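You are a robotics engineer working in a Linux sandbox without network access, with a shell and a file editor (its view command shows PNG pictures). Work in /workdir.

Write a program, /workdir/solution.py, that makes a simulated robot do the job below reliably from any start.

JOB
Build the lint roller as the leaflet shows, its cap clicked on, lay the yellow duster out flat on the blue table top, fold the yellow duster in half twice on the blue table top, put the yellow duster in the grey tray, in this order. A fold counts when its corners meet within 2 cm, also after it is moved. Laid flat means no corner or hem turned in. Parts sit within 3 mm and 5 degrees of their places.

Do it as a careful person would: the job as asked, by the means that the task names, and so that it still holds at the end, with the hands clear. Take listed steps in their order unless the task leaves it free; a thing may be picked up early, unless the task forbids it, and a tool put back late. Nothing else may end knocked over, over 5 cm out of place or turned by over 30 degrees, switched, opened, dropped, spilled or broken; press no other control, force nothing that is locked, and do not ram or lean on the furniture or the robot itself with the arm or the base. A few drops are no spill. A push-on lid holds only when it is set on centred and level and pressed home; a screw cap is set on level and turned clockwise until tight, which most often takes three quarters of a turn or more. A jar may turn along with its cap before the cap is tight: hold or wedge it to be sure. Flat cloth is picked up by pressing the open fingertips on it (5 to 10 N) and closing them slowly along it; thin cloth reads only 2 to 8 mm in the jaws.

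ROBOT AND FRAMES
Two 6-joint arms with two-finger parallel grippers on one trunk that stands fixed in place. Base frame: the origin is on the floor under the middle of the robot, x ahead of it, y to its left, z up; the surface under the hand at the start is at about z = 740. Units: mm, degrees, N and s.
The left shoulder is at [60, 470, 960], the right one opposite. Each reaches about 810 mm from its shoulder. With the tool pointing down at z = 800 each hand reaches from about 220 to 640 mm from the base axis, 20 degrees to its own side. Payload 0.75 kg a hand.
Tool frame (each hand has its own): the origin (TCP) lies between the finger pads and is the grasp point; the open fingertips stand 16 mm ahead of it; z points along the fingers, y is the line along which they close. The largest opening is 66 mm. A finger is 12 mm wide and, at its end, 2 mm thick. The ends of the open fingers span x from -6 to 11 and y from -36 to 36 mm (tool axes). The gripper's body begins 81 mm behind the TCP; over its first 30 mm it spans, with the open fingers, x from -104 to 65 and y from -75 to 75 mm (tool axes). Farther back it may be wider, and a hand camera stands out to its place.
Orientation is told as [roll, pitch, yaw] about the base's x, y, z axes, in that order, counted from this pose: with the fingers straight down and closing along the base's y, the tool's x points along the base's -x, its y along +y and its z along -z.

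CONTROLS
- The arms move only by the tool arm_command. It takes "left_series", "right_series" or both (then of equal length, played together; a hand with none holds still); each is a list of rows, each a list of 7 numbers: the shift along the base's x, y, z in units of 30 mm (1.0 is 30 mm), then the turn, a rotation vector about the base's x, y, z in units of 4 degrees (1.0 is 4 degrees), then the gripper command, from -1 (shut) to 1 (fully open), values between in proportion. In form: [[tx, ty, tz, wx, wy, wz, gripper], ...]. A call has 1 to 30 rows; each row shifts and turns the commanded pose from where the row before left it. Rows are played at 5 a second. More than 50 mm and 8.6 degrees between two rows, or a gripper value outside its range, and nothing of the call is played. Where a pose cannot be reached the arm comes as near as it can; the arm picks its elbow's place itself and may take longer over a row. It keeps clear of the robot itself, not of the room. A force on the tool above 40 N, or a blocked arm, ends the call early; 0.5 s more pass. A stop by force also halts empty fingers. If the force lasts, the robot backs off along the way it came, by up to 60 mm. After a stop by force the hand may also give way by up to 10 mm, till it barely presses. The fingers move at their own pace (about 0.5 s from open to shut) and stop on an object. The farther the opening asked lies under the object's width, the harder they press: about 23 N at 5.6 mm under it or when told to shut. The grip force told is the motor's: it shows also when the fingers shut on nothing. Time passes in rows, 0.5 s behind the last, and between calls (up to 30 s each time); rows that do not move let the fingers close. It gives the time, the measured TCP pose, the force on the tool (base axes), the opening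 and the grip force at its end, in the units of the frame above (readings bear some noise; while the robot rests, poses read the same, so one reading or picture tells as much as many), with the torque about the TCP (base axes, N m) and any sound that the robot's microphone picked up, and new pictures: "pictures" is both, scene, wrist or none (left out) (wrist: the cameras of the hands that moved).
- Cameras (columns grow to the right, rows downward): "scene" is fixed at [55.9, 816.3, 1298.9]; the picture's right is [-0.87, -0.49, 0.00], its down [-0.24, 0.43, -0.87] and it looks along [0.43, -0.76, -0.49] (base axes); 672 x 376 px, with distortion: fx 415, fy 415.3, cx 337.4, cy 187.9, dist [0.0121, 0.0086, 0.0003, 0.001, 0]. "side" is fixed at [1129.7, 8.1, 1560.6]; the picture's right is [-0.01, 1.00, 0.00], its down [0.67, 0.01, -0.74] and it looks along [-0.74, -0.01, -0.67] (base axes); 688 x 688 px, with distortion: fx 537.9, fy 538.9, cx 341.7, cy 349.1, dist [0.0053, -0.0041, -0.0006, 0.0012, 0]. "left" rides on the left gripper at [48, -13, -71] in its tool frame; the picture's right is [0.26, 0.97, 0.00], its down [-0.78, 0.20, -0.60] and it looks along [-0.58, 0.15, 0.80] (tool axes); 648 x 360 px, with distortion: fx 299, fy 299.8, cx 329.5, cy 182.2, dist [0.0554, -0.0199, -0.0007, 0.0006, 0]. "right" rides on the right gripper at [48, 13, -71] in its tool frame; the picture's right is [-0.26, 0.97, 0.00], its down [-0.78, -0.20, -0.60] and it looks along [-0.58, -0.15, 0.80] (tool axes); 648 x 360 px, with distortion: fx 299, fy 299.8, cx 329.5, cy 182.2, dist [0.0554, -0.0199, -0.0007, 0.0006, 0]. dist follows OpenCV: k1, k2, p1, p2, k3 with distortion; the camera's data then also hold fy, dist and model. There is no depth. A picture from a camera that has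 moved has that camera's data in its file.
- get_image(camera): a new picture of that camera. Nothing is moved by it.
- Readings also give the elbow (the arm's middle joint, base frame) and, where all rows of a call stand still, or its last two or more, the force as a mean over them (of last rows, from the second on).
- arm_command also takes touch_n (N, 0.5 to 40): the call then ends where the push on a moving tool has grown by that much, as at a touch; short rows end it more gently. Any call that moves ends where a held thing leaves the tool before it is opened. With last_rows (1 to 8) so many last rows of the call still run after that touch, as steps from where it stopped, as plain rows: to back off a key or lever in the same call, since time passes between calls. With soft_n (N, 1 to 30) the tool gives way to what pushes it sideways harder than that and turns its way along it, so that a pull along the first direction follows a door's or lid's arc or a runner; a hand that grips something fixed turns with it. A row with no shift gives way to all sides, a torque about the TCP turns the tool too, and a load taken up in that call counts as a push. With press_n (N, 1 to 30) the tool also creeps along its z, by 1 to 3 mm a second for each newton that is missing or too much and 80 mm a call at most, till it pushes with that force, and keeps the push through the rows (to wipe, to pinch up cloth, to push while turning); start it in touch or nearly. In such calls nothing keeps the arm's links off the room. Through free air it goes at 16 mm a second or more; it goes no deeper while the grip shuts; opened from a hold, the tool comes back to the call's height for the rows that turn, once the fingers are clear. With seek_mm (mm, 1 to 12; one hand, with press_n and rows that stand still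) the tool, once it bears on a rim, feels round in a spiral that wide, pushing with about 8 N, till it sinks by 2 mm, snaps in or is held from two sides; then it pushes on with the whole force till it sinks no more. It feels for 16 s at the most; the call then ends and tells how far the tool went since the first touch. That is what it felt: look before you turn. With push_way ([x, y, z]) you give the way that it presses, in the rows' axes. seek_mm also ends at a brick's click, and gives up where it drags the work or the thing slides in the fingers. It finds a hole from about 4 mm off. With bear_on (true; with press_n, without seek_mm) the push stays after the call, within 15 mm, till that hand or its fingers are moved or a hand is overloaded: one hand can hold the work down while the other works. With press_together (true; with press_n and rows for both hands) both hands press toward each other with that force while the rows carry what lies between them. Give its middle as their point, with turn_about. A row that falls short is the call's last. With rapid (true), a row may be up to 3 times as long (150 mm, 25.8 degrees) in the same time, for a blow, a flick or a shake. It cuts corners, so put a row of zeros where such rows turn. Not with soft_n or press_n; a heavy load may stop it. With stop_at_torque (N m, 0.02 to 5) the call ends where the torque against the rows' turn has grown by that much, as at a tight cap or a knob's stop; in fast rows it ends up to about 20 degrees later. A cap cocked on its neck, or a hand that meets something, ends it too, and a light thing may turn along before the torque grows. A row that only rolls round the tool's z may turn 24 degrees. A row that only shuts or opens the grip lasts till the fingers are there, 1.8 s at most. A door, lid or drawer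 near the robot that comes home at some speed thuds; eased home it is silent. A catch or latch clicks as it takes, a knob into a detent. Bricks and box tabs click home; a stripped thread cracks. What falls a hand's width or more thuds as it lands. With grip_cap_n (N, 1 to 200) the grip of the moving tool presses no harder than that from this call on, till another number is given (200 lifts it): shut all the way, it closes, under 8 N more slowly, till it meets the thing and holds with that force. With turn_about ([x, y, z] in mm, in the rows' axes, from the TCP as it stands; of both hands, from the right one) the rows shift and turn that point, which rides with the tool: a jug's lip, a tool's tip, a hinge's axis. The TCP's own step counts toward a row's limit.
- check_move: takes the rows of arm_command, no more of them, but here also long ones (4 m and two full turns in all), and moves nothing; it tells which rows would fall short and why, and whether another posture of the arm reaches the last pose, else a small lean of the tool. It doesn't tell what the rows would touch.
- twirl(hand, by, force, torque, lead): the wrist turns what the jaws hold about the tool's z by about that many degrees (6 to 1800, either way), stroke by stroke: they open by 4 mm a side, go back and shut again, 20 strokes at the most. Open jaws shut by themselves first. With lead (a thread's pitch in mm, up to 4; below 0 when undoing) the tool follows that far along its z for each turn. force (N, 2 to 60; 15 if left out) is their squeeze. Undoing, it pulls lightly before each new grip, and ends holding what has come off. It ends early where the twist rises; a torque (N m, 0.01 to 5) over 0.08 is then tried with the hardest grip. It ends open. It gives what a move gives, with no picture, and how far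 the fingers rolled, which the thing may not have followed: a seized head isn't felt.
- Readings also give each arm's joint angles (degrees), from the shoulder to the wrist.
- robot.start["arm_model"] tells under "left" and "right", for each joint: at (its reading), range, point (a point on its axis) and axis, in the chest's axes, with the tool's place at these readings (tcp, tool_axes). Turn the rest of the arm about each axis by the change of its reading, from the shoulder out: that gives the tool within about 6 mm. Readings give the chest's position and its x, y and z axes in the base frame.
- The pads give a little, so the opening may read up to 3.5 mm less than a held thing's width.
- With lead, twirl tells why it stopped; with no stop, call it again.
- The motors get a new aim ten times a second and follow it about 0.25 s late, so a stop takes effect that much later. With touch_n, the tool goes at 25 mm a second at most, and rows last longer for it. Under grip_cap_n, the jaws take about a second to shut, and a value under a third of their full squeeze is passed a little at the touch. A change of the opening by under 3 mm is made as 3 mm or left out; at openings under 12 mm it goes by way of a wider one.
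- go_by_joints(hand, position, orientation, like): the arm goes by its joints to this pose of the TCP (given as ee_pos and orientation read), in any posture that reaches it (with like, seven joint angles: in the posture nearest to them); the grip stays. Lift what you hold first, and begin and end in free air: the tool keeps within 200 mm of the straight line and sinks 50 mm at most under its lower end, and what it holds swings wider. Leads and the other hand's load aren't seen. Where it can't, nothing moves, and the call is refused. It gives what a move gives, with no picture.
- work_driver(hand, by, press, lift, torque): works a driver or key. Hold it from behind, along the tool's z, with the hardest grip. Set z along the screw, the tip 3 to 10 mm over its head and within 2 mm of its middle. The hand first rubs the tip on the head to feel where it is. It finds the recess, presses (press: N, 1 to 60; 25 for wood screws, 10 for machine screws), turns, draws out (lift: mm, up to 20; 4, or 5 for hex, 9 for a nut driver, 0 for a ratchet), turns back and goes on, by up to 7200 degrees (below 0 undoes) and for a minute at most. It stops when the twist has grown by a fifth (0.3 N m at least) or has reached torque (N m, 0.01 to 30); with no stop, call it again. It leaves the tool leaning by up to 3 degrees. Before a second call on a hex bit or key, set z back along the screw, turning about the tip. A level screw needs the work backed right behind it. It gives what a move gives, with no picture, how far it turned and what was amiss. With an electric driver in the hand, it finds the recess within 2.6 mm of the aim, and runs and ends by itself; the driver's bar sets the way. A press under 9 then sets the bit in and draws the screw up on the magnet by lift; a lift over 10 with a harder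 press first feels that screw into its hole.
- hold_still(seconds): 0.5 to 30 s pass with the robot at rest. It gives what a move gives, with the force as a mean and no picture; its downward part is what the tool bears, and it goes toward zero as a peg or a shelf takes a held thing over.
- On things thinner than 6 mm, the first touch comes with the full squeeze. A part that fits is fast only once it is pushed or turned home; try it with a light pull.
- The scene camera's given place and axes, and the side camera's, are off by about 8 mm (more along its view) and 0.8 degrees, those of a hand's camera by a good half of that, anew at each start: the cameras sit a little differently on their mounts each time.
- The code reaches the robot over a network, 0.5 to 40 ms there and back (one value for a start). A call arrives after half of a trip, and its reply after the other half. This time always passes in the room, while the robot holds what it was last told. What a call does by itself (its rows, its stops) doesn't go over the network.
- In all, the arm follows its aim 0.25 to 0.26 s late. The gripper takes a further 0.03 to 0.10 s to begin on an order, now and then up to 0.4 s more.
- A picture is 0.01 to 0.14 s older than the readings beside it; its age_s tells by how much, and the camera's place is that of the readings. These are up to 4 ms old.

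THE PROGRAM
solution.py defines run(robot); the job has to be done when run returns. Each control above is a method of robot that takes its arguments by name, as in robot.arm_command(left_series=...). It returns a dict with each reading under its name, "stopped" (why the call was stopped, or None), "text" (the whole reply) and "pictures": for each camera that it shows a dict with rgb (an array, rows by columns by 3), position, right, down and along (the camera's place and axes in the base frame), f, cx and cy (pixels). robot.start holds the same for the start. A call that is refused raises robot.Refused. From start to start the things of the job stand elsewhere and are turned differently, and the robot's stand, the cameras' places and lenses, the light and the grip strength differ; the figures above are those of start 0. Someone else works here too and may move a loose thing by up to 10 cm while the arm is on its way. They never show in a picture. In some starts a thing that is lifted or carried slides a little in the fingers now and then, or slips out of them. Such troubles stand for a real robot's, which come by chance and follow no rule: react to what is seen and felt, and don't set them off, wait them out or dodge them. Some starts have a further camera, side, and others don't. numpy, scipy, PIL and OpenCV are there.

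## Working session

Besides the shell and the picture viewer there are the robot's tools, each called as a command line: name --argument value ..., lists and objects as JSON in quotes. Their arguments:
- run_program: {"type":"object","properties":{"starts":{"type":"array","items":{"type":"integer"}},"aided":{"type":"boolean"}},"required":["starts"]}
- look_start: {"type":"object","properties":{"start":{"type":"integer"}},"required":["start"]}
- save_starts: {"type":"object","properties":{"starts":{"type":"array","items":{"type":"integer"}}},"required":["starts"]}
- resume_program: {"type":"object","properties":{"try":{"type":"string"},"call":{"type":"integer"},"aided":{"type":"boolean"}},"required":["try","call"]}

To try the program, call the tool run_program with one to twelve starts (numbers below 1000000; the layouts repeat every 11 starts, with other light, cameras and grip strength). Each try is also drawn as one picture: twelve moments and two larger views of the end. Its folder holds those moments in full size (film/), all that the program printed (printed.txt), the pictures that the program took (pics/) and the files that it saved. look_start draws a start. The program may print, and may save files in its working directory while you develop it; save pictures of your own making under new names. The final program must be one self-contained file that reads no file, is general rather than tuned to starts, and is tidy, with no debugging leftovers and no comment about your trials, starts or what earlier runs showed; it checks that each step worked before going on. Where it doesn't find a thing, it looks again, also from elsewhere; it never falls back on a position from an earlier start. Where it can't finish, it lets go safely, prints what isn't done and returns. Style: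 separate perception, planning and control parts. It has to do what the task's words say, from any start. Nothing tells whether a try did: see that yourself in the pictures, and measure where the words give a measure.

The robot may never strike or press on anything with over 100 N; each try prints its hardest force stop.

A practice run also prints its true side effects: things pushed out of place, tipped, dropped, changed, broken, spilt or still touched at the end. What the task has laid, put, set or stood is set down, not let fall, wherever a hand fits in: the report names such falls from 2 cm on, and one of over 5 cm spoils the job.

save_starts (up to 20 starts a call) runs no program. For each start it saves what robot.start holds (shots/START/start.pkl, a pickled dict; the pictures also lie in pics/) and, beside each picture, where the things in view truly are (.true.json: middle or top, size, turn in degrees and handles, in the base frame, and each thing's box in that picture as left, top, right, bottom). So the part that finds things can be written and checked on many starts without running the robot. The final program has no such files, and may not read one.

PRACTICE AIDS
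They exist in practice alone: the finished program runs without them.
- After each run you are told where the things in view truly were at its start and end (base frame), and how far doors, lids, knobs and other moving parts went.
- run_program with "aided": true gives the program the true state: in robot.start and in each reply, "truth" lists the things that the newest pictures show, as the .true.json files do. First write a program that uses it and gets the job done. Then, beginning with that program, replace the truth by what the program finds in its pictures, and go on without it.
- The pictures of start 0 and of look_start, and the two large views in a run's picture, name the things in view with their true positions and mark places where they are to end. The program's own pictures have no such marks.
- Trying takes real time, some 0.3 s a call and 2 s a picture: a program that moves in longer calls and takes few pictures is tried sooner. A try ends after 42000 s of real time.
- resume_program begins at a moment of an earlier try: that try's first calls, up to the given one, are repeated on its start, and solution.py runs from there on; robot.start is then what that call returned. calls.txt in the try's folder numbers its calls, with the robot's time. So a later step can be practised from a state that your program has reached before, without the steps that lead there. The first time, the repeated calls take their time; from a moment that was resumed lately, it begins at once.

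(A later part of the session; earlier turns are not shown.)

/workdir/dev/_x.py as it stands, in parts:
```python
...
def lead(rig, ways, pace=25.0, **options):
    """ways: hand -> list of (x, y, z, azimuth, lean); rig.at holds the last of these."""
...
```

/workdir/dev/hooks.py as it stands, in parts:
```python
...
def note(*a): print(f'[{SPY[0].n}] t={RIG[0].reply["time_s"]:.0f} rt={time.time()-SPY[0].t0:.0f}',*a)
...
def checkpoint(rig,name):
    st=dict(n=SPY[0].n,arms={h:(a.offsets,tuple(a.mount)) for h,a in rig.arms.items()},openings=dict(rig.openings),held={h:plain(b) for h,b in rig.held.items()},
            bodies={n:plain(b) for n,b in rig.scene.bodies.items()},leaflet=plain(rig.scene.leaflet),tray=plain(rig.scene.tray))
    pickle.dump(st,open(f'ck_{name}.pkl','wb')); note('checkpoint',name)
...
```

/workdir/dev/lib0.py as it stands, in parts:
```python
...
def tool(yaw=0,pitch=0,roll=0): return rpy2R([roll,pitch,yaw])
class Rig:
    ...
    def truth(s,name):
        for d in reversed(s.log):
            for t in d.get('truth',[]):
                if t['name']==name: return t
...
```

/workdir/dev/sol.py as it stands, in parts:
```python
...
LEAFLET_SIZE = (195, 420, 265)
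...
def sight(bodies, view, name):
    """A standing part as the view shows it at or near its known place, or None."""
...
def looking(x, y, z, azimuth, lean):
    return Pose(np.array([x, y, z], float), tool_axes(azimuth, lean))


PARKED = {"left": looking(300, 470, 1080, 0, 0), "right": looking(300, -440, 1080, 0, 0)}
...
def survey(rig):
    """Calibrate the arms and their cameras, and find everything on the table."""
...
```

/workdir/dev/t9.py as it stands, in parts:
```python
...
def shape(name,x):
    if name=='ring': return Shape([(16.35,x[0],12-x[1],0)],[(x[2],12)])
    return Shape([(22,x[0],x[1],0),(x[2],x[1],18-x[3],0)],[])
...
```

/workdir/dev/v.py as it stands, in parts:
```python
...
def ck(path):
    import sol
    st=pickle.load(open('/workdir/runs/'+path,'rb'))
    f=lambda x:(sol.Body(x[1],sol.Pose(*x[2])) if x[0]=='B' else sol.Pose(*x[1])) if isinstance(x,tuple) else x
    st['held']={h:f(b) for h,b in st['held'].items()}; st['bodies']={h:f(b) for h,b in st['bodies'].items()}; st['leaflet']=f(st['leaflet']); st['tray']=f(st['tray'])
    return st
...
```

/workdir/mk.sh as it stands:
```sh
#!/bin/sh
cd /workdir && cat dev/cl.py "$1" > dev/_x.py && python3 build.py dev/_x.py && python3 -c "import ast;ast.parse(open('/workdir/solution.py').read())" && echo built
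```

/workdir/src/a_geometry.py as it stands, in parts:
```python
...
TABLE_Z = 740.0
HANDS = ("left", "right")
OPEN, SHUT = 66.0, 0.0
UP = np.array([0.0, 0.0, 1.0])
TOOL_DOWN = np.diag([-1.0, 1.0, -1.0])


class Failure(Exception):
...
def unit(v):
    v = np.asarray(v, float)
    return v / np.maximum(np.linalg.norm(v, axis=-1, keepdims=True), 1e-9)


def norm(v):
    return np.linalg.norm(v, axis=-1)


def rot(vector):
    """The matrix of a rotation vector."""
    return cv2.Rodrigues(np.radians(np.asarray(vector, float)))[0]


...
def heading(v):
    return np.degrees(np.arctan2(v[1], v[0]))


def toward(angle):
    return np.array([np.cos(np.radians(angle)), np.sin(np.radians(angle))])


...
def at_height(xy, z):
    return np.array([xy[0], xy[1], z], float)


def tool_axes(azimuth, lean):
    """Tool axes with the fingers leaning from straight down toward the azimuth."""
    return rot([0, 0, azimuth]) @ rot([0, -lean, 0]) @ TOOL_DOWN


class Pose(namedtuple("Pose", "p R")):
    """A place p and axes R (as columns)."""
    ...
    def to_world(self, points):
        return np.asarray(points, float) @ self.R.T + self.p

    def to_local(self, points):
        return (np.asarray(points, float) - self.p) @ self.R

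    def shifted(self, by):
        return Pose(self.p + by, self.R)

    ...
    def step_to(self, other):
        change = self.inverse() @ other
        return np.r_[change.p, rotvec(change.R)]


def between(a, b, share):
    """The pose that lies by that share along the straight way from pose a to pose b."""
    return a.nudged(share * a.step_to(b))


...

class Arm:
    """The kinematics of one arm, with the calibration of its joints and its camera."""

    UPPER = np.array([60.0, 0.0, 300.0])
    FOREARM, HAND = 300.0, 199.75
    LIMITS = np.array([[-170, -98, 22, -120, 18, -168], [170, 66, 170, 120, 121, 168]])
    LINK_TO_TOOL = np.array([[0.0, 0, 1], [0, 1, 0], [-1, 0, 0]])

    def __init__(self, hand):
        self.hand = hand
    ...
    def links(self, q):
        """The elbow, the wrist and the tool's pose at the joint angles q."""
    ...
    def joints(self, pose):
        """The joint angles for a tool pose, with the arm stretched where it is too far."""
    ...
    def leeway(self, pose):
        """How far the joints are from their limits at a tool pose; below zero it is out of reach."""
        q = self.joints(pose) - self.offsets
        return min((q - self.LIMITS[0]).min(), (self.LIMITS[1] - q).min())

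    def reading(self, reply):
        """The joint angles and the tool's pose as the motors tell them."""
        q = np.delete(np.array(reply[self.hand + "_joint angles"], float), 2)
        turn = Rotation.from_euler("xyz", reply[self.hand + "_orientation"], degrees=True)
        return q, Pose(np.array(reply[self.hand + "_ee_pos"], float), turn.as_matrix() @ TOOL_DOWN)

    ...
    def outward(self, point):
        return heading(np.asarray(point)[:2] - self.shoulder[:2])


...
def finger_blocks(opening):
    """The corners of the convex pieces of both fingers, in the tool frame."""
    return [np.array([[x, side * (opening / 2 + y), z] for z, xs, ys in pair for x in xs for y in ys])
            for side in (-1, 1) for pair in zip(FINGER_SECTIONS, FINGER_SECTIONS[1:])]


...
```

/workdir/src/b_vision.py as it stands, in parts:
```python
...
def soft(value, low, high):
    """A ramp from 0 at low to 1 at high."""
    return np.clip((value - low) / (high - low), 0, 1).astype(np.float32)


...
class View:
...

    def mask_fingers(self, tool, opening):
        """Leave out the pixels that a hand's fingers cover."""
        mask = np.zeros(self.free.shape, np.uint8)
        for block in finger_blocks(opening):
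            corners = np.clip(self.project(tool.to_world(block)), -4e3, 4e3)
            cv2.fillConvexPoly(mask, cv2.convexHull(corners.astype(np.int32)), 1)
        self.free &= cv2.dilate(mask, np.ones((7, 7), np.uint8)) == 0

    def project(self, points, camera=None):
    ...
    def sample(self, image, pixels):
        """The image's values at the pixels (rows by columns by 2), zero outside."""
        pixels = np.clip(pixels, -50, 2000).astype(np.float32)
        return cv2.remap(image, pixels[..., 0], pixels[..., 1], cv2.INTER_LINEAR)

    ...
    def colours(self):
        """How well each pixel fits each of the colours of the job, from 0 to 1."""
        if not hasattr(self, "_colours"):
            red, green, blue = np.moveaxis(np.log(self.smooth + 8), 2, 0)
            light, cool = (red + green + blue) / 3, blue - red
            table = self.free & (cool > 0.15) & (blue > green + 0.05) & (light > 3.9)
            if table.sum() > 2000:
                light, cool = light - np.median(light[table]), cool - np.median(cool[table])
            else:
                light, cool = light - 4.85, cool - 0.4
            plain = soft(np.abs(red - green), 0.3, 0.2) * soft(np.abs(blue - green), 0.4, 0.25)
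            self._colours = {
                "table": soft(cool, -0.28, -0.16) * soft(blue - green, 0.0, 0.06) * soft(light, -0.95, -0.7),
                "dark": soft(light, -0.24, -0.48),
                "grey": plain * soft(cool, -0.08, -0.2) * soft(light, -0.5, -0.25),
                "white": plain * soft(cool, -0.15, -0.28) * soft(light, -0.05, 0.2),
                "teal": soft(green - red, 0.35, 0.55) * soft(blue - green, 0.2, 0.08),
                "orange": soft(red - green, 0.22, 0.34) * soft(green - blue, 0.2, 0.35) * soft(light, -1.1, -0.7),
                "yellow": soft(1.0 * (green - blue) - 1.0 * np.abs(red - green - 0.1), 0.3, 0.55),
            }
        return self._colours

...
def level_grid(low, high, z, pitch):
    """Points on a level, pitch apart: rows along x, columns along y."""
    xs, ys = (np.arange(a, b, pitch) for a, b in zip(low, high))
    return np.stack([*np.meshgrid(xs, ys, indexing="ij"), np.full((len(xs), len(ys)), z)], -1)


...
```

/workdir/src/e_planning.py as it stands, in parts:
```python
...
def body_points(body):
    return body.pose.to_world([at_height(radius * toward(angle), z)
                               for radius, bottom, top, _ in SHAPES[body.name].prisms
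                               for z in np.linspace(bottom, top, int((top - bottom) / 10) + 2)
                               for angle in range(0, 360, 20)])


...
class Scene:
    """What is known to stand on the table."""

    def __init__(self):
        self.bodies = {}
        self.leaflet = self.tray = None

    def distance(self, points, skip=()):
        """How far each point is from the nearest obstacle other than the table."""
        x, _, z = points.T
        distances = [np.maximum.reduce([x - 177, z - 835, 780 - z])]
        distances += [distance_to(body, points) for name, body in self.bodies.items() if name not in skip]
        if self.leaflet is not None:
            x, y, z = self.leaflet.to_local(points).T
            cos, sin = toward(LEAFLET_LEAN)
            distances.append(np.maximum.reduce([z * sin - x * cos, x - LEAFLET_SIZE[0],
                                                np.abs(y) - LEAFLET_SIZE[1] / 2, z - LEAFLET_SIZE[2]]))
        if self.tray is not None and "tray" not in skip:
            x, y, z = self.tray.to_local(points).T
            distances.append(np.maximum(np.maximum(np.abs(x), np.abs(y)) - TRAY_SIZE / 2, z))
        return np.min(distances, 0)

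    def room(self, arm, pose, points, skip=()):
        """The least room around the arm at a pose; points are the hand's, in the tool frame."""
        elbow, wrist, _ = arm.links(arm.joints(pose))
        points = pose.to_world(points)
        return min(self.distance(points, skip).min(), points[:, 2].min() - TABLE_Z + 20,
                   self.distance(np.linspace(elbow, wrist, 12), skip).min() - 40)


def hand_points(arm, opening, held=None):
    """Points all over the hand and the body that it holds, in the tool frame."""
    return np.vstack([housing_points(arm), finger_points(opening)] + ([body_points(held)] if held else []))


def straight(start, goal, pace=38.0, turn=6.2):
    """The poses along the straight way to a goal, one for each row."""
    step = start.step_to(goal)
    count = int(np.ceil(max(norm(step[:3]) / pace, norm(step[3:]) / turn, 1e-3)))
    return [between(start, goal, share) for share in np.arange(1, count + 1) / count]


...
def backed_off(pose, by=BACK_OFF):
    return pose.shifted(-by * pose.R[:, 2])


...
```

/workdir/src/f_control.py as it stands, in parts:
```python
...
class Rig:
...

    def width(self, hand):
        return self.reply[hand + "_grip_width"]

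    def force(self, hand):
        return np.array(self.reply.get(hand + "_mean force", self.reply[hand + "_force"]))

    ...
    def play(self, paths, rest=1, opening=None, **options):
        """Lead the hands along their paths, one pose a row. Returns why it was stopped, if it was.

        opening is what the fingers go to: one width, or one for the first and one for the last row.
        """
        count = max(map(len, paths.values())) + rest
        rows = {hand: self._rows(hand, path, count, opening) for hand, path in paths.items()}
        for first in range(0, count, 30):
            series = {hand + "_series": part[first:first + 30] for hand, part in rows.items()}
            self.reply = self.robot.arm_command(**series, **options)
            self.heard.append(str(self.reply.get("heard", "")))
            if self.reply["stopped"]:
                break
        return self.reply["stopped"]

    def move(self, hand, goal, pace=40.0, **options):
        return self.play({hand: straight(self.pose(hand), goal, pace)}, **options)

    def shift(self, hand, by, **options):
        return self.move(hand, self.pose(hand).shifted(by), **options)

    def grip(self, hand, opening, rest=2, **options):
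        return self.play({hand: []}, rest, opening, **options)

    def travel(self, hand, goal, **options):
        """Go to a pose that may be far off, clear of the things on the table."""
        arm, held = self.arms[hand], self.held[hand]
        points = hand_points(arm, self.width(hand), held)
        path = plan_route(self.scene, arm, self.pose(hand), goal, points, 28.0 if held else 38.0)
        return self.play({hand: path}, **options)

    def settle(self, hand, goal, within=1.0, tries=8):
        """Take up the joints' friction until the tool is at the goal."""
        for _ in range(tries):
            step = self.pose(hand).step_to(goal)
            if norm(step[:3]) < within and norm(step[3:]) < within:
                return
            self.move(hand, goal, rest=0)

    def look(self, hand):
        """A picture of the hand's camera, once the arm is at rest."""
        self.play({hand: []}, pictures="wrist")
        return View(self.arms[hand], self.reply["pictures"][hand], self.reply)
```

View /workdir/view/m.png

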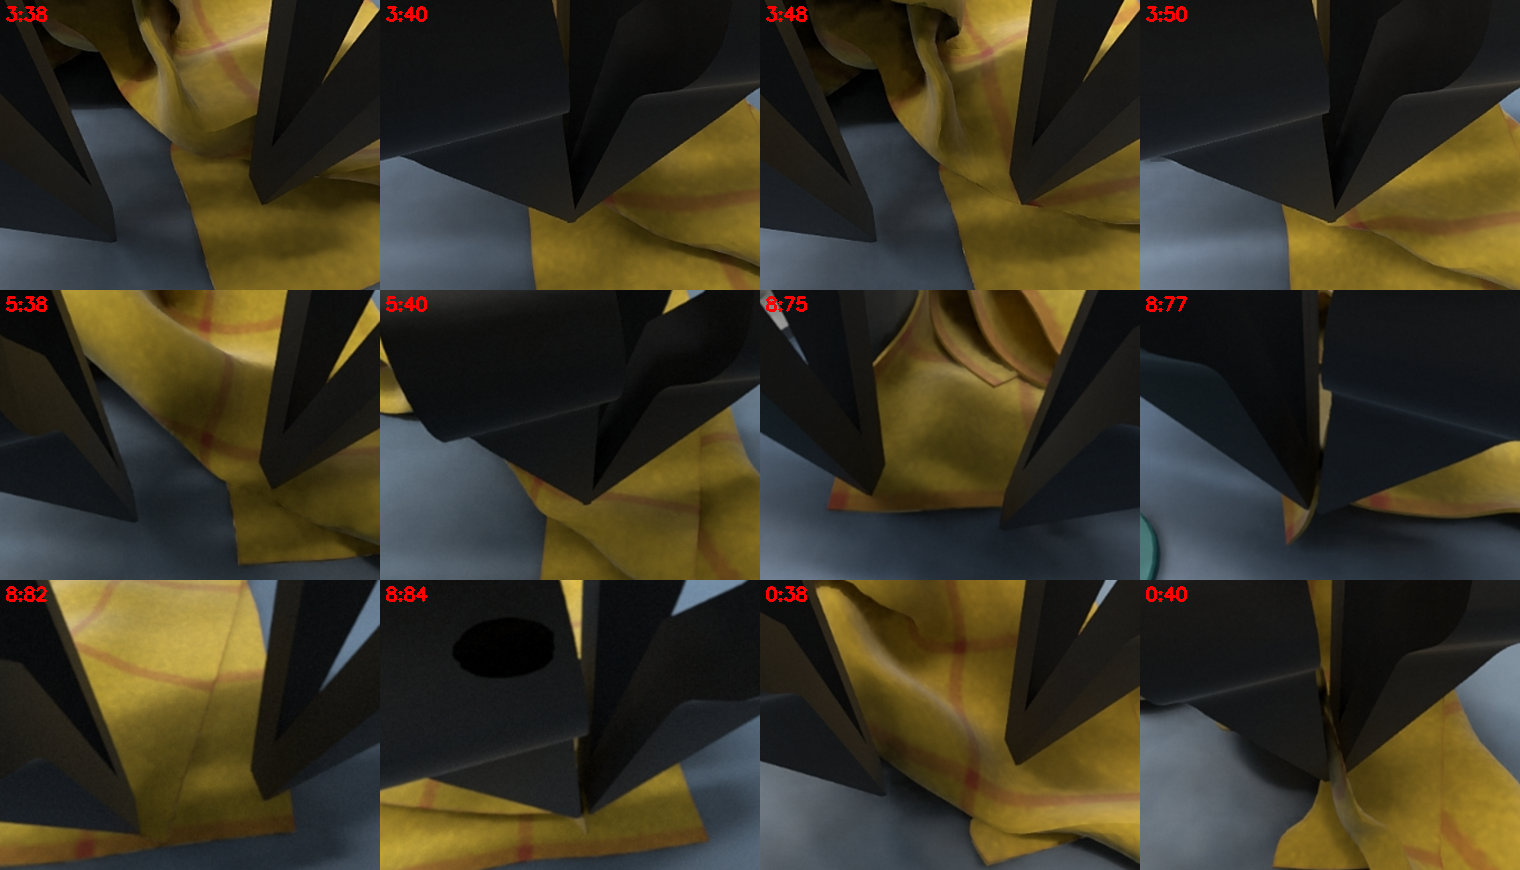

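```bash
cd /workdir && python3 - <<'E'
p='src/b_vision.py'; s=open(p).read()
s=s.replace('''    def mask_fingers(self, tool, opening):
        """Leave out the pixels that a hand's fingers cover."""
        mask = np.zeros(self.free.shape, np.uint8)
        for block in finger_blocks(opening):
            corners = np.clip(self.project(tool.to_world(block)), -4e3, 4e3)
            cv2.fillConvexPoly(mask, cv2.convexHull(corners.astype(np.int32)), 1)
        self.free &= cv2.dilate(mask, np.ones((7, 7), np.uint8)) == 0
''','''    def mask(self, blocks):
        """Leave out the pixels that convex blocks cover."""
        mask = np.zeros(self.free.shape, np.uint8)
        for block in blocks:
            ahead = block[self.camera.to_local(block)[:, 2] > 5]
            if len(ahead) >= 3:
                corners = np.clip(self.project(ahead), -4e3, 4e3)
                cv2.fillConvexPoly(mask, cv2.convexHull(corners.astype(np.int32)), 1)
        self.free &= cv2.dilate(mask, np.ones((7, 7), np.uint8)) == 0

    def mask_fingers(self, tool, opening):
        self.mask([tool.to_world(block) for block in finger_blocks(opening)])
''')
s=s.replace('''                "yellow": soft(1.0 * (green - blue) - 1.0 * np.abs(red - green - 0.1), 0.3, 0.55),
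''','''                "yellow": soft(red + green - 2 * blue, 0.35, 0.85) * soft(light, -2.0, -1.6),
                "lit": soft(light, -0.75, -0.55),
''')
open(p,'w').write(s)

p='src/a_geometry.py'; s=open(p).read()
s=s.replace('''TOOL_DOWN = np.diag([-1.0, 1.0, -1.0])
''','''TOOL_DOWN = np.diag([-1.0, 1.0, -1.0])
TIPS = np.array([3.9, 0.0, 15.4])
''')
s=s.replace('''class Arm:
''','''def tips_at(point, axes):
    """The tool's pose that has the middle of the fingertips at a point."""
    return Pose(np.asarray(point, float) - axes @ TIPS, axes)


def distance_to_segment(points, a, b):
    share = np.clip((points - a) @ (b - a) / max((b - a) @ (b - a), 1e-9), 0, 1)
    return norm(points - a - share[..., None] * (b - a))


class Arm:
''')
s=s.replace('''    def reading(self, reply):
''','''    def at_ease(self, pose):
        """Whether a tool pose is far enough within reach for the arm's sag to do no harm."""
        return norm(pose.p - self.HAND * pose.R[:, 2] - self.shoulder) < 582 and self.joints(pose)[4] < 115

    def capsules(self, pose):
        """The arm at a tool pose as segments with radii."""
        elbow, wrist, _ = self.links(self.joints(pose))
        hand = [((0, 0, -200), (0, 0, -100), 45), ((0, -65, -90), (0, 65, -90), 32),
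                ((-90, 0, -115), (55, 0, -90), 36), ((0, 0, -80), (4, 0, 0), 25)]
        return [(elbow, wrist, 45)] + [(*pose.to_world([a, b]), radius) for a, b, radius in hand]

    def reading(self, reply):
''')
open(p,'w').write(s)

p='src/e_planning.py'; s=open(p).read()
s=s.replace('''        self.leaflet = self.tray = None

''','''        self.leaflet = self.tray = None
        self.arms = {}

    def blocks(self):
        """The corners of convex blocks round the standing parts and the leaflet."""
        blocks = [body_points(body) for body in self.bodies.values()]
        if self.leaflet is not None:
            depth, width, height = LEAFLET_SIZE
            blocks.append(self.leaflet.to_world(np.vstack([
                np.linspace([x, -width / 2, z], [x, width / 2, z], 12) for x, z in ((0, 0), (depth, 0), (depth, height))])))
        return blocks

''')
s=s.replace('''        points = pose.to_world(points)
        return min(self.distance(points, skip).min(), points[:, 2].min() - TABLE_Z + 20,
                   self.distance(np.linspace(elbow, wrist, 12), skip).min() - 40)
''','''        points, forearm = pose.to_world(points), np.linspace(elbow, wrist, 12)
        rooms = [self.distance(points, skip).min(), points[:, 2].min() - TABLE_Z + 20,
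                 self.distance(forearm, skip).min() - 40]
        for hand, capsules in self.arms.items():
            for a, b, radius in capsules if hand != arm.hand else ():
                rooms += [distance_to_segment(points[::4], a, b).min() - radius,
                          distance_to_segment(forearm, a, b).min() - radius - 45]
        return min(rooms)
''')
s=s.replace('"""What is known to stand on the table."""','"""What is known to stand on the table, and where the arms are."""')
open(p,'w').write(s)

p='src/f_control.py'; s=open(p).read()
s=s.replace('''    def width(self, hand):
''','''    def tips(self, hand):
        return self.pose(hand).to_world(TIPS)

    def width(self, hand):
''')
s=s.replace('''                break
        return self.reply["stopped"]
''','''                break
        self.scene.arms = {hand: arm.capsules(self.pose(hand)) for hand, arm in self.arms.items()}
        return self.reply["stopped"]
''')
open(p,'w').write(s)
E
cat > src/d_cloth.py <<'E'


# ======================================================================================
# Perception: the duster
# ======================================================================================

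CLOTH_Z = TABLE_Z + 1.5
CLOTH_AREA = (150, -640), (790, 440)


class Silhouette:
    """Where the views show the duster over the table; what any of them shows bare is left out."""

    def __init__(self, views, low, high, pitch, z=CLOTH_Z):
        grid = level_grid(low, high, z, pitch)
        self.low, self.pitch = grid[0, 0, :2], pitch
        cloth, bare = np.zeros((2, *grid.shape[:2]), np.float32)
        for view in views:
            pixels, yellow = view.project(grid), view.colours["yellow"]
            cloth = np.maximum(cloth, view.sample(yellow * view.free, pixels))
            bare = np.maximum(bare, view.sample((1 - yellow) * view.free * np.maximum(
                view.colours["table"], view.colours["lit"]), pixels))
        mask = cv2.morphologyEx(((cloth > 0.5) & (bare < 0.5)).astype(np.uint8), cv2.MORPH_OPEN, np.ones((2, 2)))
        contours = cv2.findContours(mask, cv2.RETR_EXTERNAL, cv2.CHAIN_APPROX_NONE)[0]
        contour = max(contours, key=cv2.contourArea, default=np.zeros((1, 1, 2), np.int32))
        self.mask = cv2.drawContours(np.zeros_like(mask), [contour], 0, 1, -1)
        self.depth = pitch * (cv2.distanceTransform(self.mask, cv2.DIST_L2, 5) - 0.5)
        self.area = pitch ** 2 * cv2.contourArea(contour)
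        columns, rows = contour[:, 0].T
        self.rim = grid[rows, columns, :2]
        # Where the rim has no bare table next to it, the duster may go on out of sight.
        size = 2 * int(np.ceil(5 / pitch)) + 1
        self.sure = cv2.dilate(bare, np.ones((size, size), np.uint8))[rows, columns] > 0.5
        self.views,self.grid=views,grid #D

    def inside(self, points):
        """How far the points lie within the rim."""
        cells = ((points - self.low) / self.pitch).astype(np.float32).reshape(len(points), -1, 2)
        return cv2.remap(self.depth, cells[..., 1], cells[..., 0], cv2.INTER_LINEAR).reshape(points.shape[:-1])

    def centre(self):
        return self.low + self.pitch * np.argwhere(self.mask).mean(0)
E
cat > src/ea_cloth.py <<'E'
E
rm src/ea_cloth.py
cat >> src/e_planning.py <<'E'


# ======================================================================================
# Planning: looking at, pinching and leading the duster
# ======================================================================================

# The fingers hide most of a hand camera's picture; its clear band lies this far ahead of the tool's z.
BAND = 17
PINCH_OPENING = 32.0


def plan_gaze(scene, arm, target, distance, azimuth):
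    """A pose whose camera has a point of the table in its clear band, from as straight above as it can."""
    options, points = [], hand_points(arm, OPEN)
    for slant, turn in product(range(0, 61, 5), (0, -25, 25, -50, 50)):
        axes = tool_axes(azimuth + turn, slant - BAND)
        camera = at_height(target, TABLE_Z) - distance * tool_axes(azimuth + turn, slant)[:, 2]
        options.append((slant + 0.6 * abs(turn), Pose(camera - axes @ arm.mount.p, axes)))
    for _, pose in sorted(options, key=lambda option: option[0]):
        if arm.at_ease(pose) and arm.leeway(pose) > 3 and scene.room(arm, pose, points) > 25:
            return pose
    return None


def plan_stance(scene, arm, place, azimuth, leans=(0, 6, -6, 12, -12, 18, 24, 30, 35, 40, 45)):
    """The least lean at which both fingertips can stand on the table at a place, or None."""
    points = hand_points(arm, PINCH_OPENING)
    for lean in leans:
        poses = [tips_at(at_height(place, TABLE_Z + rise), tool_axes(azimuth, lean)) for rise in (0, 50)]
        if all(arm.at_ease(pose) and arm.leeway(pose) > 3 and scene.room(arm, pose, points) > 8 for pose in poses):
            return lean
    return None


def plan_pinch(scene, arm, silhouette, tip):
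    """The tool's pose that has both fingertips on the cloth as near to a tip of it as can be, or None."""
    offsets = np.moveaxis(np.mgrid[-60:61:2.0, -60:61:2.0], 0, -1).reshape(-1, 2)
    options = []
    for turn in range(-110, 111, 10):
        azimuth = arm.outward(tip) + turn
        feet = np.array([x * toward(azimuth) + y * (PINCH_OPENING / 2 + 1) * toward(azimuth + 90)
                         for x in (-4, 4) for y in (-1, 0, 1)])
        margin = silhouette.inside(tip + offsets[:, None] + feet).min(1)
        cost = norm(offsets) + 4 * np.maximum(4 - margin, 0) + 1e3 * (margin < 1)
        place = tip + offsets[cost.argmin()]
        lean = plan_stance(scene, arm, place, azimuth) if cost.min() < 1e3 else None
        if lean is not None:
            options.append((cost.min() + 0.25 * abs(lean) + 0.03 * abs(turn),
                            tips_at(at_height(place, TABLE_Z), tool_axes(azimuth, lean))))
    return min(options, key=lambda option: option[0], default=(0, None))[1]


def within_reach(arm, point, axes):
    """The tool's pose with its tips at a point, tipped outward from the axes no more than the reach asks."""
    side = at_height(toward(arm.outward(point) - 90), 0)
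    low, high = 0.0, 85 - np.degrees(np.arccos(np.clip(-axes[2, 2], -1, 1)))
    if arm.at_ease(tips_at(point, axes)):
        return tips_at(point, axes)
    for _ in range(9):
        tilt = (low + high) / 2
        low, high = (low, tilt) if arm.at_ease(tips_at(point, rot(tilt * side) @ axes)) else (tilt, high)
    return tips_at(point, rot(high * side) @ axes)


def plan_lead(arms, starts, stops, pace):
    """Paths on which the hands' tips go in step from stop to stop; a stop is a pose of the tips."""
    fine = {hand: [starts[hand]] for hand in stops}
    lasts = {hand: Pose(starts[hand].to_world(TIPS), starts[hand].R) for hand in stops}
    for goals in zip(*stops.values()):
        goals = dict(zip(stops, goals))
        count = max(len(straight(lasts[hand], goals[hand], 4, 1)) for hand in stops)
        for hand, share in product(stops, np.arange(1, count + 1) / count):
            fine[hand].append(within_reach(arms[hand], *between(lasts[hand], goals[hand], share)))
        lasts = goals
    steps = np.array([[a.step_to(b) for a, b in zip(path, path[1:])] for path in fine.values()])
    rows = np.r_[0, np.cumsum(np.maximum(norm(steps[..., :3]) / pace, norm(steps[..., 3:]) / 5.5).max(0))]
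    picked = np.interp(np.linspace(0, rows[-1], int(rows[-1]) + 2)[1:], rows, np.arange(len(rows)))
    return {hand: [between(path[int(k)], path[int(np.ceil(k))], k % 1) for k in picked] for hand, path in fine.items()}
E
python3 - <<'E'
p='/workdir/src/f_control.py'; s=open(p).read()
s=s.replace('''    def settle(self''','''    def lead(self, stops, pace=25.0, **options):
        """Lead the tips of one or both hands in step through their stops."""
        paths = plan_lead(self.arms, {hand: self.pose(hand) for hand in stops}, stops, pace)
        r=self.play(paths, **options) #D
        for h in stops: #D
            if norm(self.tips(h)-stops[h][-1].p)>22: note('SHORT',h,self.tips(h),stops[h][-1].p,self.reply['text'][:200]) #D
        return r #D
        return self.play(paths, **options)

    def settle(self''')
open(p,'w').write(s)
E
cat > src/i_duster.py <<'E'


# ======================================================================================
# The job: spreading the duster
# ======================================================================================

SIDES = {"left": 1, "right": -1}
DOWNWARD = [0.0, 0.0, -1.0]


def stop(x, y, z, azimuth=0.0, lean=0.0):
    return Pose(np.array([x, y, z], float), tool_axes(azimuth, lean))


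def gaze(rig, hand, target, distance, azimuth):
    """A list with a view of a point of the table, or an empty one if the hand can't look there."""
    pose = plan_gaze(rig.scene, rig.arms[hand], target, distance, azimuth)
    if pose is None:
        note('no gaze',hand,target) #D
        return []
    rig.travel(hand, pose, opening=OPEN)
    view = rig.look(hand)
    view.mask(rig.scene.blocks())
    return [view]


def look_over(rig, hand, targets, azimuth):
    """The duster's silhouette, from views of the targets and of wherever its rim goes out of sight."""
    views = [view for target in targets for view in gaze(rig, hand, target, 400, azimuth)]
    sil=Silhouette(views, *CLOTH_AREA, 2.0); show(sil,'over') #D
    return Silhouette(views, *CLOTH_AREA, 2.0)


def holds_cloth(rig, hand):
    return rig.openings[hand] == SHUT and rig.width(hand) > 0.8


def pinch(rig, hand, pose):
    """Press the open fingertips on the cloth and close them along it. Returns whether they hold it."""
    rig.travel(hand, pose.shifted(50 * UP), opening=PINCH_OPENING)
    for rise in (25, 12):
        rig.move(hand, pose.shifted(rise * UP), pace=15, rest=0)
    rig.settle(hand, pose.shifted(9 * UP), 1.5, 3)
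    rig.grip(hand, PINCH_OPENING, rest=5, press_n=7, push_way=DOWNWARD, grip_cap_n=200)
    rig.play({hand:[]},1,pictures='wrist',press_n=7,push_way=DOWNWARD); a=rig.pose(hand).p-pose.p #D
    rig.grip(hand, (PINCH_OPENING, SHUT), rest=8, press_n=7, push_way=DOWNWARD)
    rig.shift(hand, 30 * UP, pace=8)
    rig.look(hand); note('pinch',hand,pose.to_world(TIPS),round(heading(pose.R[:,1])-90),round(np.degrees(np.arccos(-pose.R[2,2]))),a,'w',rig.width(hand)) #D
    return holds_cloth(rig, hand)


def take_tip(rig, hand, tip, way):
    """Look closely at a tip of the duster that points a given way, and pinch it."""
    arm = rig.arms[hand]
    for attempt in range(3):
        target = tip - 20 * way
        views = [view for ahead in (-35, 35) for view in
                 gaze(rig, hand, target + ahead * toward(arm.outward(tip)), 240, arm.outward(tip))]
        near = Silhouette(views, tip - 110, tip + 110, 1.0)
        rim = near.rim[near.sure & (norm(near.rim - tip) < 60)]
        if not len(rim):
            return False
        tip = rim[(rim @ way).argmax()]
        pose = plan_pinch(rig.scene, arm, near, tip - 10 * attempt * way)
        show(near,'near',[tip]+([] if pose is None else [pose.to_world(TIPS+[0,y,0])[:2] for y in (-17,17)])) #D
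        if pose is None:
            return False
        if pinch(rig, hand, pose):
            return True
    return False


def release(rig, hands):
    """Open the fingers slowly and draw them off the cloth."""
    rig.play(dict.fromkeys(hands, []), 6, (SHUT, PINCH_OPENING + 8))
    rig.play({hand: straight(rig.pose(hand), backed_off(rig.pose(hand), 70), 15) for hand in hands})


class Spreading:
    """Brings the duster from a heap to lie flat.

    The tail of a cloth that was hung up and then drawn out along the table is one of its corners.
    """

    def __init__(self, rig):
        self.rig = rig
        x, y, _ = rig.scene.bodies["stand"].pose.p
        self.near = max(x - 262, 222)
        self.middle = min(y - 280, 0)
        self.lane = max(x - 150, 320)

    def both(self, span, *places, middle=None, turn=25, **options):
        """Lead both hands, span apart, through places (x, z)."""
        middle = self.middle if middle is None else middle
        return self.rig.lead({hand: [stop(x, middle + side * span / 2, z, -side * turn) for x, z in places]
                              for hand, side in SIDES.items()}, **options)

    def span(self):
        return norm(self.rig.tips("left") - self.rig.tips("right"))

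    def hang_up(self, x):
        """Lift the duster clear of the table by both hands."""
        rig, span = self.rig, self.span()
        rig.lead({hand: [Pose(at_height(rig.tips(hand), 880), rig.pose(hand).R)] for hand in HANDS})
        self.both(np.clip(span - 15, 200, 230), ((x + 380) / 2, 1010), (x, 1100))

    def tauten(self):
        """Move the hands apart until the cloth pulls at them."""
        rig, pulls = self.rig, []
        while self.span() < 390 and all(holds_cloth(rig, hand) for hand in HANDS):
            rig.play({hand: [rig.pose(hand).shifted([0, 4 * side, 0])] for hand, side in SIDES.items()}, 0)
            pulls.append((rig.force("right") - rig.force("left"))[1] / 2)
            note('  pull',round(self.span()),round(pulls[-1],1),rig.force('left')[1],rig.force('right')[1]) #D
            if len(pulls) > 2 and pulls[-1] > min(pulls[1:]) + 3:
                break
        return self.span() - 6

    def lay_toward(self, span):
        x = self.near
        self.both(span, (x + 360, 1070), (x + 330, 1005), (x + 200, 865), (x + 90, 790), (x + 10, 756))

    def lay_away(self, span):
        x = self.near
        self.both(span, (x, 1065), (x + 20, 1005), (x + 140, 865), (x + 250, 790), (x + 315, 756))

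    def draw_out(self):
        """Take the heap by the right hand, draw it out to the right, and give its tail to the left hand."""
        rig, x = self.rig, self.lane
        heap = look_over(rig, "right", [(ahead, self.middle) for ahead in (330, 460, 590)], 10)
        way = unit(rig.arms["right"].shoulder[:2] - heap.centre())
        if not take_tip(rig, "right", heap.rim[(heap.rim @ way).argmax()], way):
            return False
        duster(rig,tag='took') #D
        rig.lead({"right": [Pose(at_height(rig.tips("right"), 950), rig.pose("right").R),
                            stop(x, 0, 1130, 50), stop(x, 80, 1215, 55)]}, 35, rest=4)
        duster(rig,tag='hang') #D
        rig.lead({"right": [stop(x, 130, 1165, 55), stop(x, 40, 1020, 50), stop(x, -100, 900, 45), stop(x, -270, 820, 45)]})
        duster(rig,tag='drawn') #D
        strip = look_over(rig, "left", [(x, 130), (x, 0)], -80)
        hold = rig.tips("right")[:2]
        tail = strip.rim[norm(strip.rim - hold).argmax()]
        return take_tip(rig, "left", tail, unit(tail - hold))

    def find_hem(self):
        """Hand the right hand on from tail to tail until it has a corner next to the left hand's."""
        rig = self.rig
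        for turn in range(4):
            self.hang_up(400)
            span = self.tauten()
            duster(rig,tag=f'taut {span:.0f}'); checkpoint(rig,f'taut{turn}') #D
            if turn and span < 305:
                self.both(span, (self.near + 40, 1100))
                self.lay_away(span)
                duster(rig,tag='away') #D
                release(rig, HANDS)
                return True
            self.lay_toward(span)
            duster(rig,tag='toward') #D
            release(rig, ["right"])
            laid = look_over(rig, "right", [(self.near + ahead, self.middle - 30) for ahead in (170, 310)], 20)
            tail = laid.rim[laid.rim[:, 0].argmax()]
            if not take_tip(rig, "right", tail, toward(0)):
                return False
        return False
E
cat > dev/cl.py <<'E'


def duster(rig,cam='side',tag=''):
    rig.robot.get_image(camera=cam); t=SPY[0].truth['duster']
    note(tag,[[int(x) for x in c] for c in t['own_corners']],'open',t['lies_open'],'top',t['top_z'],{k:v for k,v in t.items() if k not in('name','centre','corners','top_z','own_corners','lies_open')} or '')
    return np.array(t['own_corners'])
def START(): return int(os.getcwd().split('start')[-1])
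def park(rig):
    for h in HANDS: rig.travel(h,PARKED[h],opening=OPEN)
def show(sil,tag,marks=(),corners=True):
    im=np.zeros((*sil.mask.shape,3),np.float32); w=np.zeros(sil.mask.shape,np.float32)
    for v in sil.views:
        px=v.project(sil.grid); ray=unit(sil.grid-v.camera.p); k=v.sample(v.free.astype(np.float32),px)*ray[...,2]**2
        better=k>w; im[better]=v.sample(v.smooth,px)[better]; w=np.maximum(w,k)
    s=2 if sil.pitch>=1 else 1
    im=cv2.resize((255*(im/255)**0.8).astype(np.uint8),None,fx=s,fy=s,interpolation=cv2.INTER_CUBIC); f=lambda p:tuple(int(round(u)) for u in ((np.asarray(p)[:2]-sil.low)/sil.pitch+.5)[::-1]*s)
    for p,k in zip(sil.rim[::3],sil.sure[::3]): im[f(p)[::-1][0]%im.shape[0],f(p)[::-1][1]%im.shape[1]]=(0,0,255) if k else (255,0,255)
    for p in marks: cv2.circle(im,f(p),3,(255,0,0),-1)
    if corners and 'duster' in SPY[0].truth:
        for p in SPY[0].truth['duster']['own_corners']: cv2.circle(im,f(p),5,(0,255,0),1)
    if sil.pitch>1.5 and sil.area>0:
        c=f(sil.centre()); im=cv2.getRectSubPix(im,(520,520),c)
    cv2.imwrite(f'sil_{SPY[0].n:03d}_{tag}.png',im[::-1,::-1,::-1])
E
cat > dev/x_c3.py <<'E'
def main(rig,spy):
    survey(rig); checkpoint(rig,'survey'); sp=Spreading(rig)
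    if sp.draw_out() and sp.find_hem():
        park(rig); duster(rig,tag='flat1'); checkpoint(rig,'flat1')
        look_over(rig,'right',[(sp.near+a,sp.middle) for a in (40,170,300)],10)
E
./mk.sh dev/x_c3.py && cd dev && python3 - <<'E'
from v import *; import sol,time
sol.note=print
st=ck('019_start8/ck_survey.pkl'); sc=sol.Scene(); sc.bodies=st['bodies']; sc.leaflet=st['leaflet']; sc.tray=st['tray']
a={h:sol.Arm(h) for h in sol.HANDS}
for t in ((330,-105),(460,-105),(590,-105),(590,0)):
    t0=time.time(); p=sol.plan_gaze(sc,a['right'],t,400,10); print(t,p and p.p,p and a['right'].joints(p),round(time.time()-t0,2))
t0=time.time(); P=sol.plan_lead(a,{'right':sol.looking(400,-200,800,20,0)},{'right':[sol.stop(340,0,1130,50),sol.stop(340,80,1215,55),sol.stop(340,130,1165,55),sol.stop(340,40,1020,50)]},30); print(len(P['right']),time.time()-t0, min(a['right'].leeway(p) for p in P['right']))
E
```

```text
built
(330, -105) [ 329.6 -118.  1058.6] [ 49.2  24.3  57.    7.9 107.9  41. ] 0.01
(460, -105) [ 405.1 -127.6 1053.3] [ 44.3  29.   49.5   1.2 103.1  34.6] 0.01
(590, -105) [ 457.2 -141.3 1027.7] [42.3 24.1 63.4 -7.  81.5 32.6] 0.01
(590, 0) [ 433.   -40.6 1014.6] [ 53.3  35.9  47.  -12.3  83.9  43.2] 0.01
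30 0.0973513126373291 19.72463165590422
```

run_program --starts '[0,3,5]' --aided true

```text
start 0: the program ran to its end; ended at 251 s after 156 calls; force stops 2, the hardest at 97 N; side effects: none; picture: runs/020_start0/film.png
truly, at the start (base frame, mm): roller drum middle [359.0, 143.0, 784.0], turned 127.0 degrees; bearing ring middle [234.0, 122.0, 746.0], turned 3.0 degrees; fresh lint roll middle [332.0, 284.0, 790.0], turned -126.0 degrees; roller cover middle [460.0, 396.0, 802.0], turned -13.0 degrees; roller end cap middle [259.0, 361.0, 749.0], turned 2.0 degrees; yellow duster middle [444.0, -84.0, 762.0], its own corners [[485.0, 10.0, 771.0], [437.0, -81.0, 741.0], [375.0, -159.0, 743.0], [514.0, -82.0, 759.0]], 18% lying open; blue table top top [560.0, -45.0, 740.0], turned -90.0 degrees; tray top [390.0, -390.0, 744.0], turned -90.0 degrees; lint roller handle middle [490.0, 225.0, 849.0], turned -90.0 degrees; grey tray middle [390.0, -390.0, 755.0], turned -90.0 degrees; leaflet middle [701.0, 298.0, 873.0], turned -74.0 degrees
truly, at the end (base frame, mm): roller drum middle [607.0, -70.0, 758.0], turned -63.0 degrees; bearing ring middle [234.0, 122.0, 746.0], turned 3.0 degrees; fresh lint roll middle [332.0, 284.0, 790.0], turned -126.0 degrees; roller cover middle [460.0, 396.0, 802.0], turned -13.0 degrees; roller end cap middle [259.0, 361.0, 749.0], turned 2.0 degrees; yellow duster middle [356.0, -175.0, 753.0], its own corners [[552.0, -163.0, 741.0], [249.0, -204.0, 750.0], [421.0, -241.0, 745.0], [366.0, -108.0, 747.0]], 24% lying open; blue table top top [560.0, -45.0, 740.0], turned -90.0 degrees; tray top [390.0, -390.0, 744.0], turned -90.0 degrees; lint roller handle middle [490.0, 225.0, 849.0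], turned -90.0 degrees; grey tray middle [390.0, -390.0, 755.0], turned -90.0 degrees

start 3: the program ran to its end; ended at 173 s after 105 calls; force stops 0; side effects: lr duster is still touched; picture: runs/020_start3/film.png
truly, at the start (base frame, mm): roller drum middle [322.0, 169.0, 784.0], turned -48.0 degrees; bearing ring middle [306.0, 338.0, 746.0], turned -147.0 degrees; fresh lint roll middle [402.0, 222.0, 790.0], turned 15.0 degrees; roller cover middle [610.0, 371.0, 802.0], turned -35.0 degrees; roller end cap middle [212.0, 192.0, 749.0], turned 137.0 degrees; yellow duster middle [517.0, -117.0, 762.0], its own corners [[605.0, -31.0, 768.0], [506.0, -91.0, 741.0], [398.0, -151.0, 741.0], [585.0, -128.0, 768.0]], 20% lying open; blue table top top [560.0, -45.0, 740.0], turned -90.0 degrees; tray top [390.0, -390.0, 744.0], turned -90.0 degrees; lint roller handle middle [490.0, 225.0, 849.0], turned -90.0 degrees; grey tray middle [390.0, -390.0, 755.0], turned -90.0 degrees
truly, at the end (base frame, mm): roller drum middle [322.0, 169.0, 784.0], turned -48.0 degrees; bearing ring middle [306.0, 338.0, 746.0], turned -147.0 degrees; fresh lint roll middle [402.0, 222.0, 790.0], turned 15.0 degrees; roller cover middle [610.0, 371.0, 802.0], turned -35.0 degrees; roller end cap middle [212.0, 192.0, 749.0], turned 137.0 degrees; yellow duster middle [336.0, -123.0, 758.0], its own corners [[286.0, 26.0, 741.0], [300.0, 68.0, 741.0], [380.0, -255.0, 741.0], [453.0, -234.0, 741.0]], 35% lying open; blue table top top [560.0, -45.0, 740.0], turned -90.0 degrees; tray top [390.0, -390.0, 744.0], turned -90.0 degrees; grey tray middle [390.0, -390.0, 755.0], turned -90.0 degrees; lint roller handle middle [490.0, 225.0, 849.0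], turned -90.0 degrees

start 5: the program ran to its end; ended at 243 s after 152 calls; force stops 0; side effects: none; picture: runs/020_start5/film.png
truly, at the start (base frame, mm): roller drum middle [413.0, 390.0, 784.0], turned 163.0 degrees; bearing ring middle [302.0, 156.0, 746.0], turned 130.0 degrees; fresh lint roll middle [336.0, 308.0, 790.0], turned -88.0 degrees; roller cover middle [456.0, 469.0, 802.0], turned -41.0 degrees; roller end cap middle [225.0, 356.0, 749.0], turned 158.0 degrees; yellow duster middle [383.0, -14.0, 761.0], its own corners [[452.0, 73.0, 748.0], [373.0, -22.0, 741.0], [281.0, -45.0, 742.0], [448.0, -35.0, 749.0]], 18% lying open; blue table top top [510.0, 5.0, 740.0], turned -90.0 degrees; tray top [340.0, -340.0, 744.0], turned -90.0 degrees; lint roller handle middle [440.0, 275.0, 849.0], turned -90.0 degrees; leaflet middle [637.0, 366.0, 873.0], turned -99.0 degrees; grey tray middle [340.0, -340.0, 755.0], turned -90.0 degrees
truly, at the end (base frame, mm): roller drum middle [413.0, 390.0, 784.0], turned 163.0 degrees; bearing ring middle [310.0, 166.0, 746.0], turned 134.0 degrees; fresh lint roll middle [336.0, 308.0, 790.0], turned -88.0 degrees; roller cover middle [456.0, 469.0, 802.0], turned -41.0 degrees; roller end cap middle [225.0, 356.0, 749.0], turned 158.0 degrees; yellow duster middle [406.0, 8.0, 745.0], its own corners [[529.0, 144.0, 741.0], [522.0, -187.0, 741.0], [186.0, -88.0, 741.0], [383.0, 105.0, 741.0]], 75% lying open; blue table top top [510.0, 5.0, 740.0], turned -90.0 degrees; tray top [348.0, -355.0, 744.0], turned -88.0 degrees; lint roller handle middle [440.0, 275.0, 849.0], turned -90.0 degrees; grey tray middle [348.0, -355.0, 755.0], turned -88.0 degrees; leaflet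 middle [650.0, 395.0, 873.0], turned -99.0 degrees
```

```bash
cd /workdir && for s in 0 3 5; do echo == $s; grep -v -e checkpoint -e pull runs/020_start$s/out.txt | cut -c1-180; done
```

```text
== 0
[51] t=98 rt=176 pinch right [ 409. -187.  740.] 38 0 [3.2 2.4 4.9] w 1.9
[52] t=98 rt=177 took [[486, 8, 771], [437, -81, 741], [385, -163, 742], [512, -83, 757]] open 0.18 top 802.0 
[53] t=104 rt=209 SHORT right [ 352.2   90.6 1201.1] [ 337.8   80.  1215. ] time_s: 103.5
left_ee_pos: [303.8, 470.8, 1082.3]
left_orientation: [-0.1, 0.0, 0.6]
left_force: [-0.1, -0.7, -0.1]
left_mean force: [-0.27, -0.3, -0.01]
left_ft_torque: [0.0, 0.0, 0.0]
left_grip_widt
[54] t=104 rt=211 hang [[404, 121, 849], [333, 94, 846], [330, 62, 1035], [377, 94, 1081]] open 0.11 top 1222.0 
[56] t=109 rt=243 drawn [[468, 31, 741], [342, -41, 741], [255, -258, 741], [333, -192, 741]] open 0.31 top 854.0 
[75] t=134 rt=370 pinch left [447.  18. 740.] -77 6 [ 5.4 -4.9 10.9] w 0.0
[90] t=157 rt=465 pinch left [458.    9.8 740. ] -18 12 [ 2.5 -2.2  4.3] w 2.2
[116] t=179 rt=537 taut 375 [[411, 141, 1111], [404, 1, 858], [345, -302, 957], [425, -130, 1011]] open 0.16 top 1138.0 
  [117] main/find_hem/lay_toward/both/lead/play stop: stopped in row 26 (left hand): the force on the tool passed its limit at 40 N (the readings are from after the stop); the comm
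[117] t=184 rt=556 SHORT left [323.4 128.6 822. ] [235.8 133.2 756. ] time_s: 184.5
left_ee_pos: [326.8, 124.9, 837.3]
left_orientation: [-1.4, -5.3, -24.1]
left_force: [0.0, -0.6, -3.7]
left_ft_torque: [0.03, -0.01, 0.04]
left_grip_width: 0.0
left_finger_force: 0.0
lef
[117] t=184 rt=556 SHORT right [ 313.9 -252.1  797.9] [ 235.8 -242.   756. ] time_s: 184.5
left_ee_pos: [326.8, 124.9, 837.3]
left_orientation: [-1.4, -5.3, -24.1]
left_force: [0.0, -0.6, -3.7]
left_ft_torque: [0.03, -0.01, 0.04]
left_grip_width: 0.0
left_finger_force: 0.0
lef
[118] t=184 rt=557 toward [[559, -123, 770], [527, -111, 741], [439, -291, 763], [415, -185, 745]] open 0.35 top 815.0 
  [132] main/find_hem/take_tip/pinch/settle/move/play stop: stopped in row 1 (right hand): the force on the tool passed its limit at 97 N (the readings are from after the stop); th
[139] t=217 rt=663 pinch right [ 564. -120.  740.] 63 12 [3.9 2.6 7.4] w 2.6
[142] t=223 rt=706 taut 216 [[414, -165, 1120], [366, -204, 821], [381, -264, 744], [464, -187, 824]] open 0.09 top 1135.0 
[145] t=230 rt=757 away [[542, -166, 755], [251, -204, 752], [421, -241, 746], [367, -108, 747]] open 0.23 top 785.0 
[150] t=243 rt=779 flat1 [[552, -163, 741], [249, -204, 750], [421, -241, 745], [366, -108, 747]] open 0.24 top 785.0 
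== 3
[53] t=94 rt=153 pinch right [ 433. -222.  740.] 24 0 [3.6 1.4 2.9] w 1.7
[54] t=94 rt=154 took [[606, -35, 765], [506, -91, 741], [394, -173, 741], [579, -133, 774]] open 0.22 top 801.0 
[56] t=100 rt=188 hang [[316, 98, 844], [343, 143, 842], [317, 60, 1048], [380, 167, 1086]] open 0.1 top 1224.0 
[58] t=106 rt=220 drawn [[277, 20, 741], [290, 63, 741], [384, -256, 741], [454, -230, 741]] open 0.34 top 843.0 
[77] t=132 rt=360 pinch left [288.  37. 740.] -31 0 [ 2.6 -5.4  3.4] w 0.0
[90] t=149 rt=434 pinch left [293.1  41.1 740. ] -31 0 [ 2.4 -5.5  3. ] w 0.0
  [104] main/draw_out/take_tip/pinch/shift/move/play stop: stopped in row 5 (left hand): the held thing left the tool; the commanded pose is now the measured one | sound: None
[105] t=173 rt=515 pinch left [301.3  41.1 740. ] -40 0 [ 2.8 -6.1  4.6] w 0.0
== 5
[51] t=100 rt=174 pinch right [ 317. -108.  740.] -255 0 [1.8 3.2 4.1] w 2.6
[52] t=100 rt=176 took [[452, 73, 748], [373, -22, 741], [274, -63, 741], [447, -41, 755]] open 0.19 top 797.0 
[54] t=106 rt=209 hang [[343, 136, 826], [365, 47, 908], [310, 157, 1164], [381, 96, 1027]] open 0.09 top 1226.0 
[56] t=113 rt=244 drawn [[271, 104, 741], [364, -71, 741], [297, -285, 751], [373, -105, 749]] open 0.28 top 842.0 
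  [72] main/draw_out/take_tip/pinch/grip/play stop: stopped in row 6 (left hand): the held thing left the tool; the commanded pose is now the measured one | sound: None
[74] t=138 rt=389 pinch left [284.  81. 740.] -130 0 [ 1.6 -1.6  2.4] w 2.6
[100] t=162 rt=470 taut 387 [[391, 195, 1097], [429, -4, 855], [385, -248, 1024], [428, -73, 922]] open 0.13 top 1111.0 
[102] t=169 rt=495 toward [[214, 201, 759], [455, 2, 753], [247, -213, 745], [390, -72, 743]] open 0.45 top 773.0 
[121] t=199 rt=626 pinch right [445.  16. 740.] 50 18 [1.5 2.7 5.1] w 1.6
[138] t=215 rt=722 taut 300 [[384, 152, 1088], [400, -171, 1102], [387, -122, 778], [429, 114, 882]] open 0.11 top 1118.0 
[141] t=222 rt=763 away [[510, 152, 752], [521, -170, 742], [188, -88, 741], [381, 107, 741]] open 0.73 top 772.0 
[146] t=234 rt=779 flat1 [[529, 144, 741], [522, -187, 741], [186, -88, 741], [383, 105, 741]] open 0.75 top 770.0 
```

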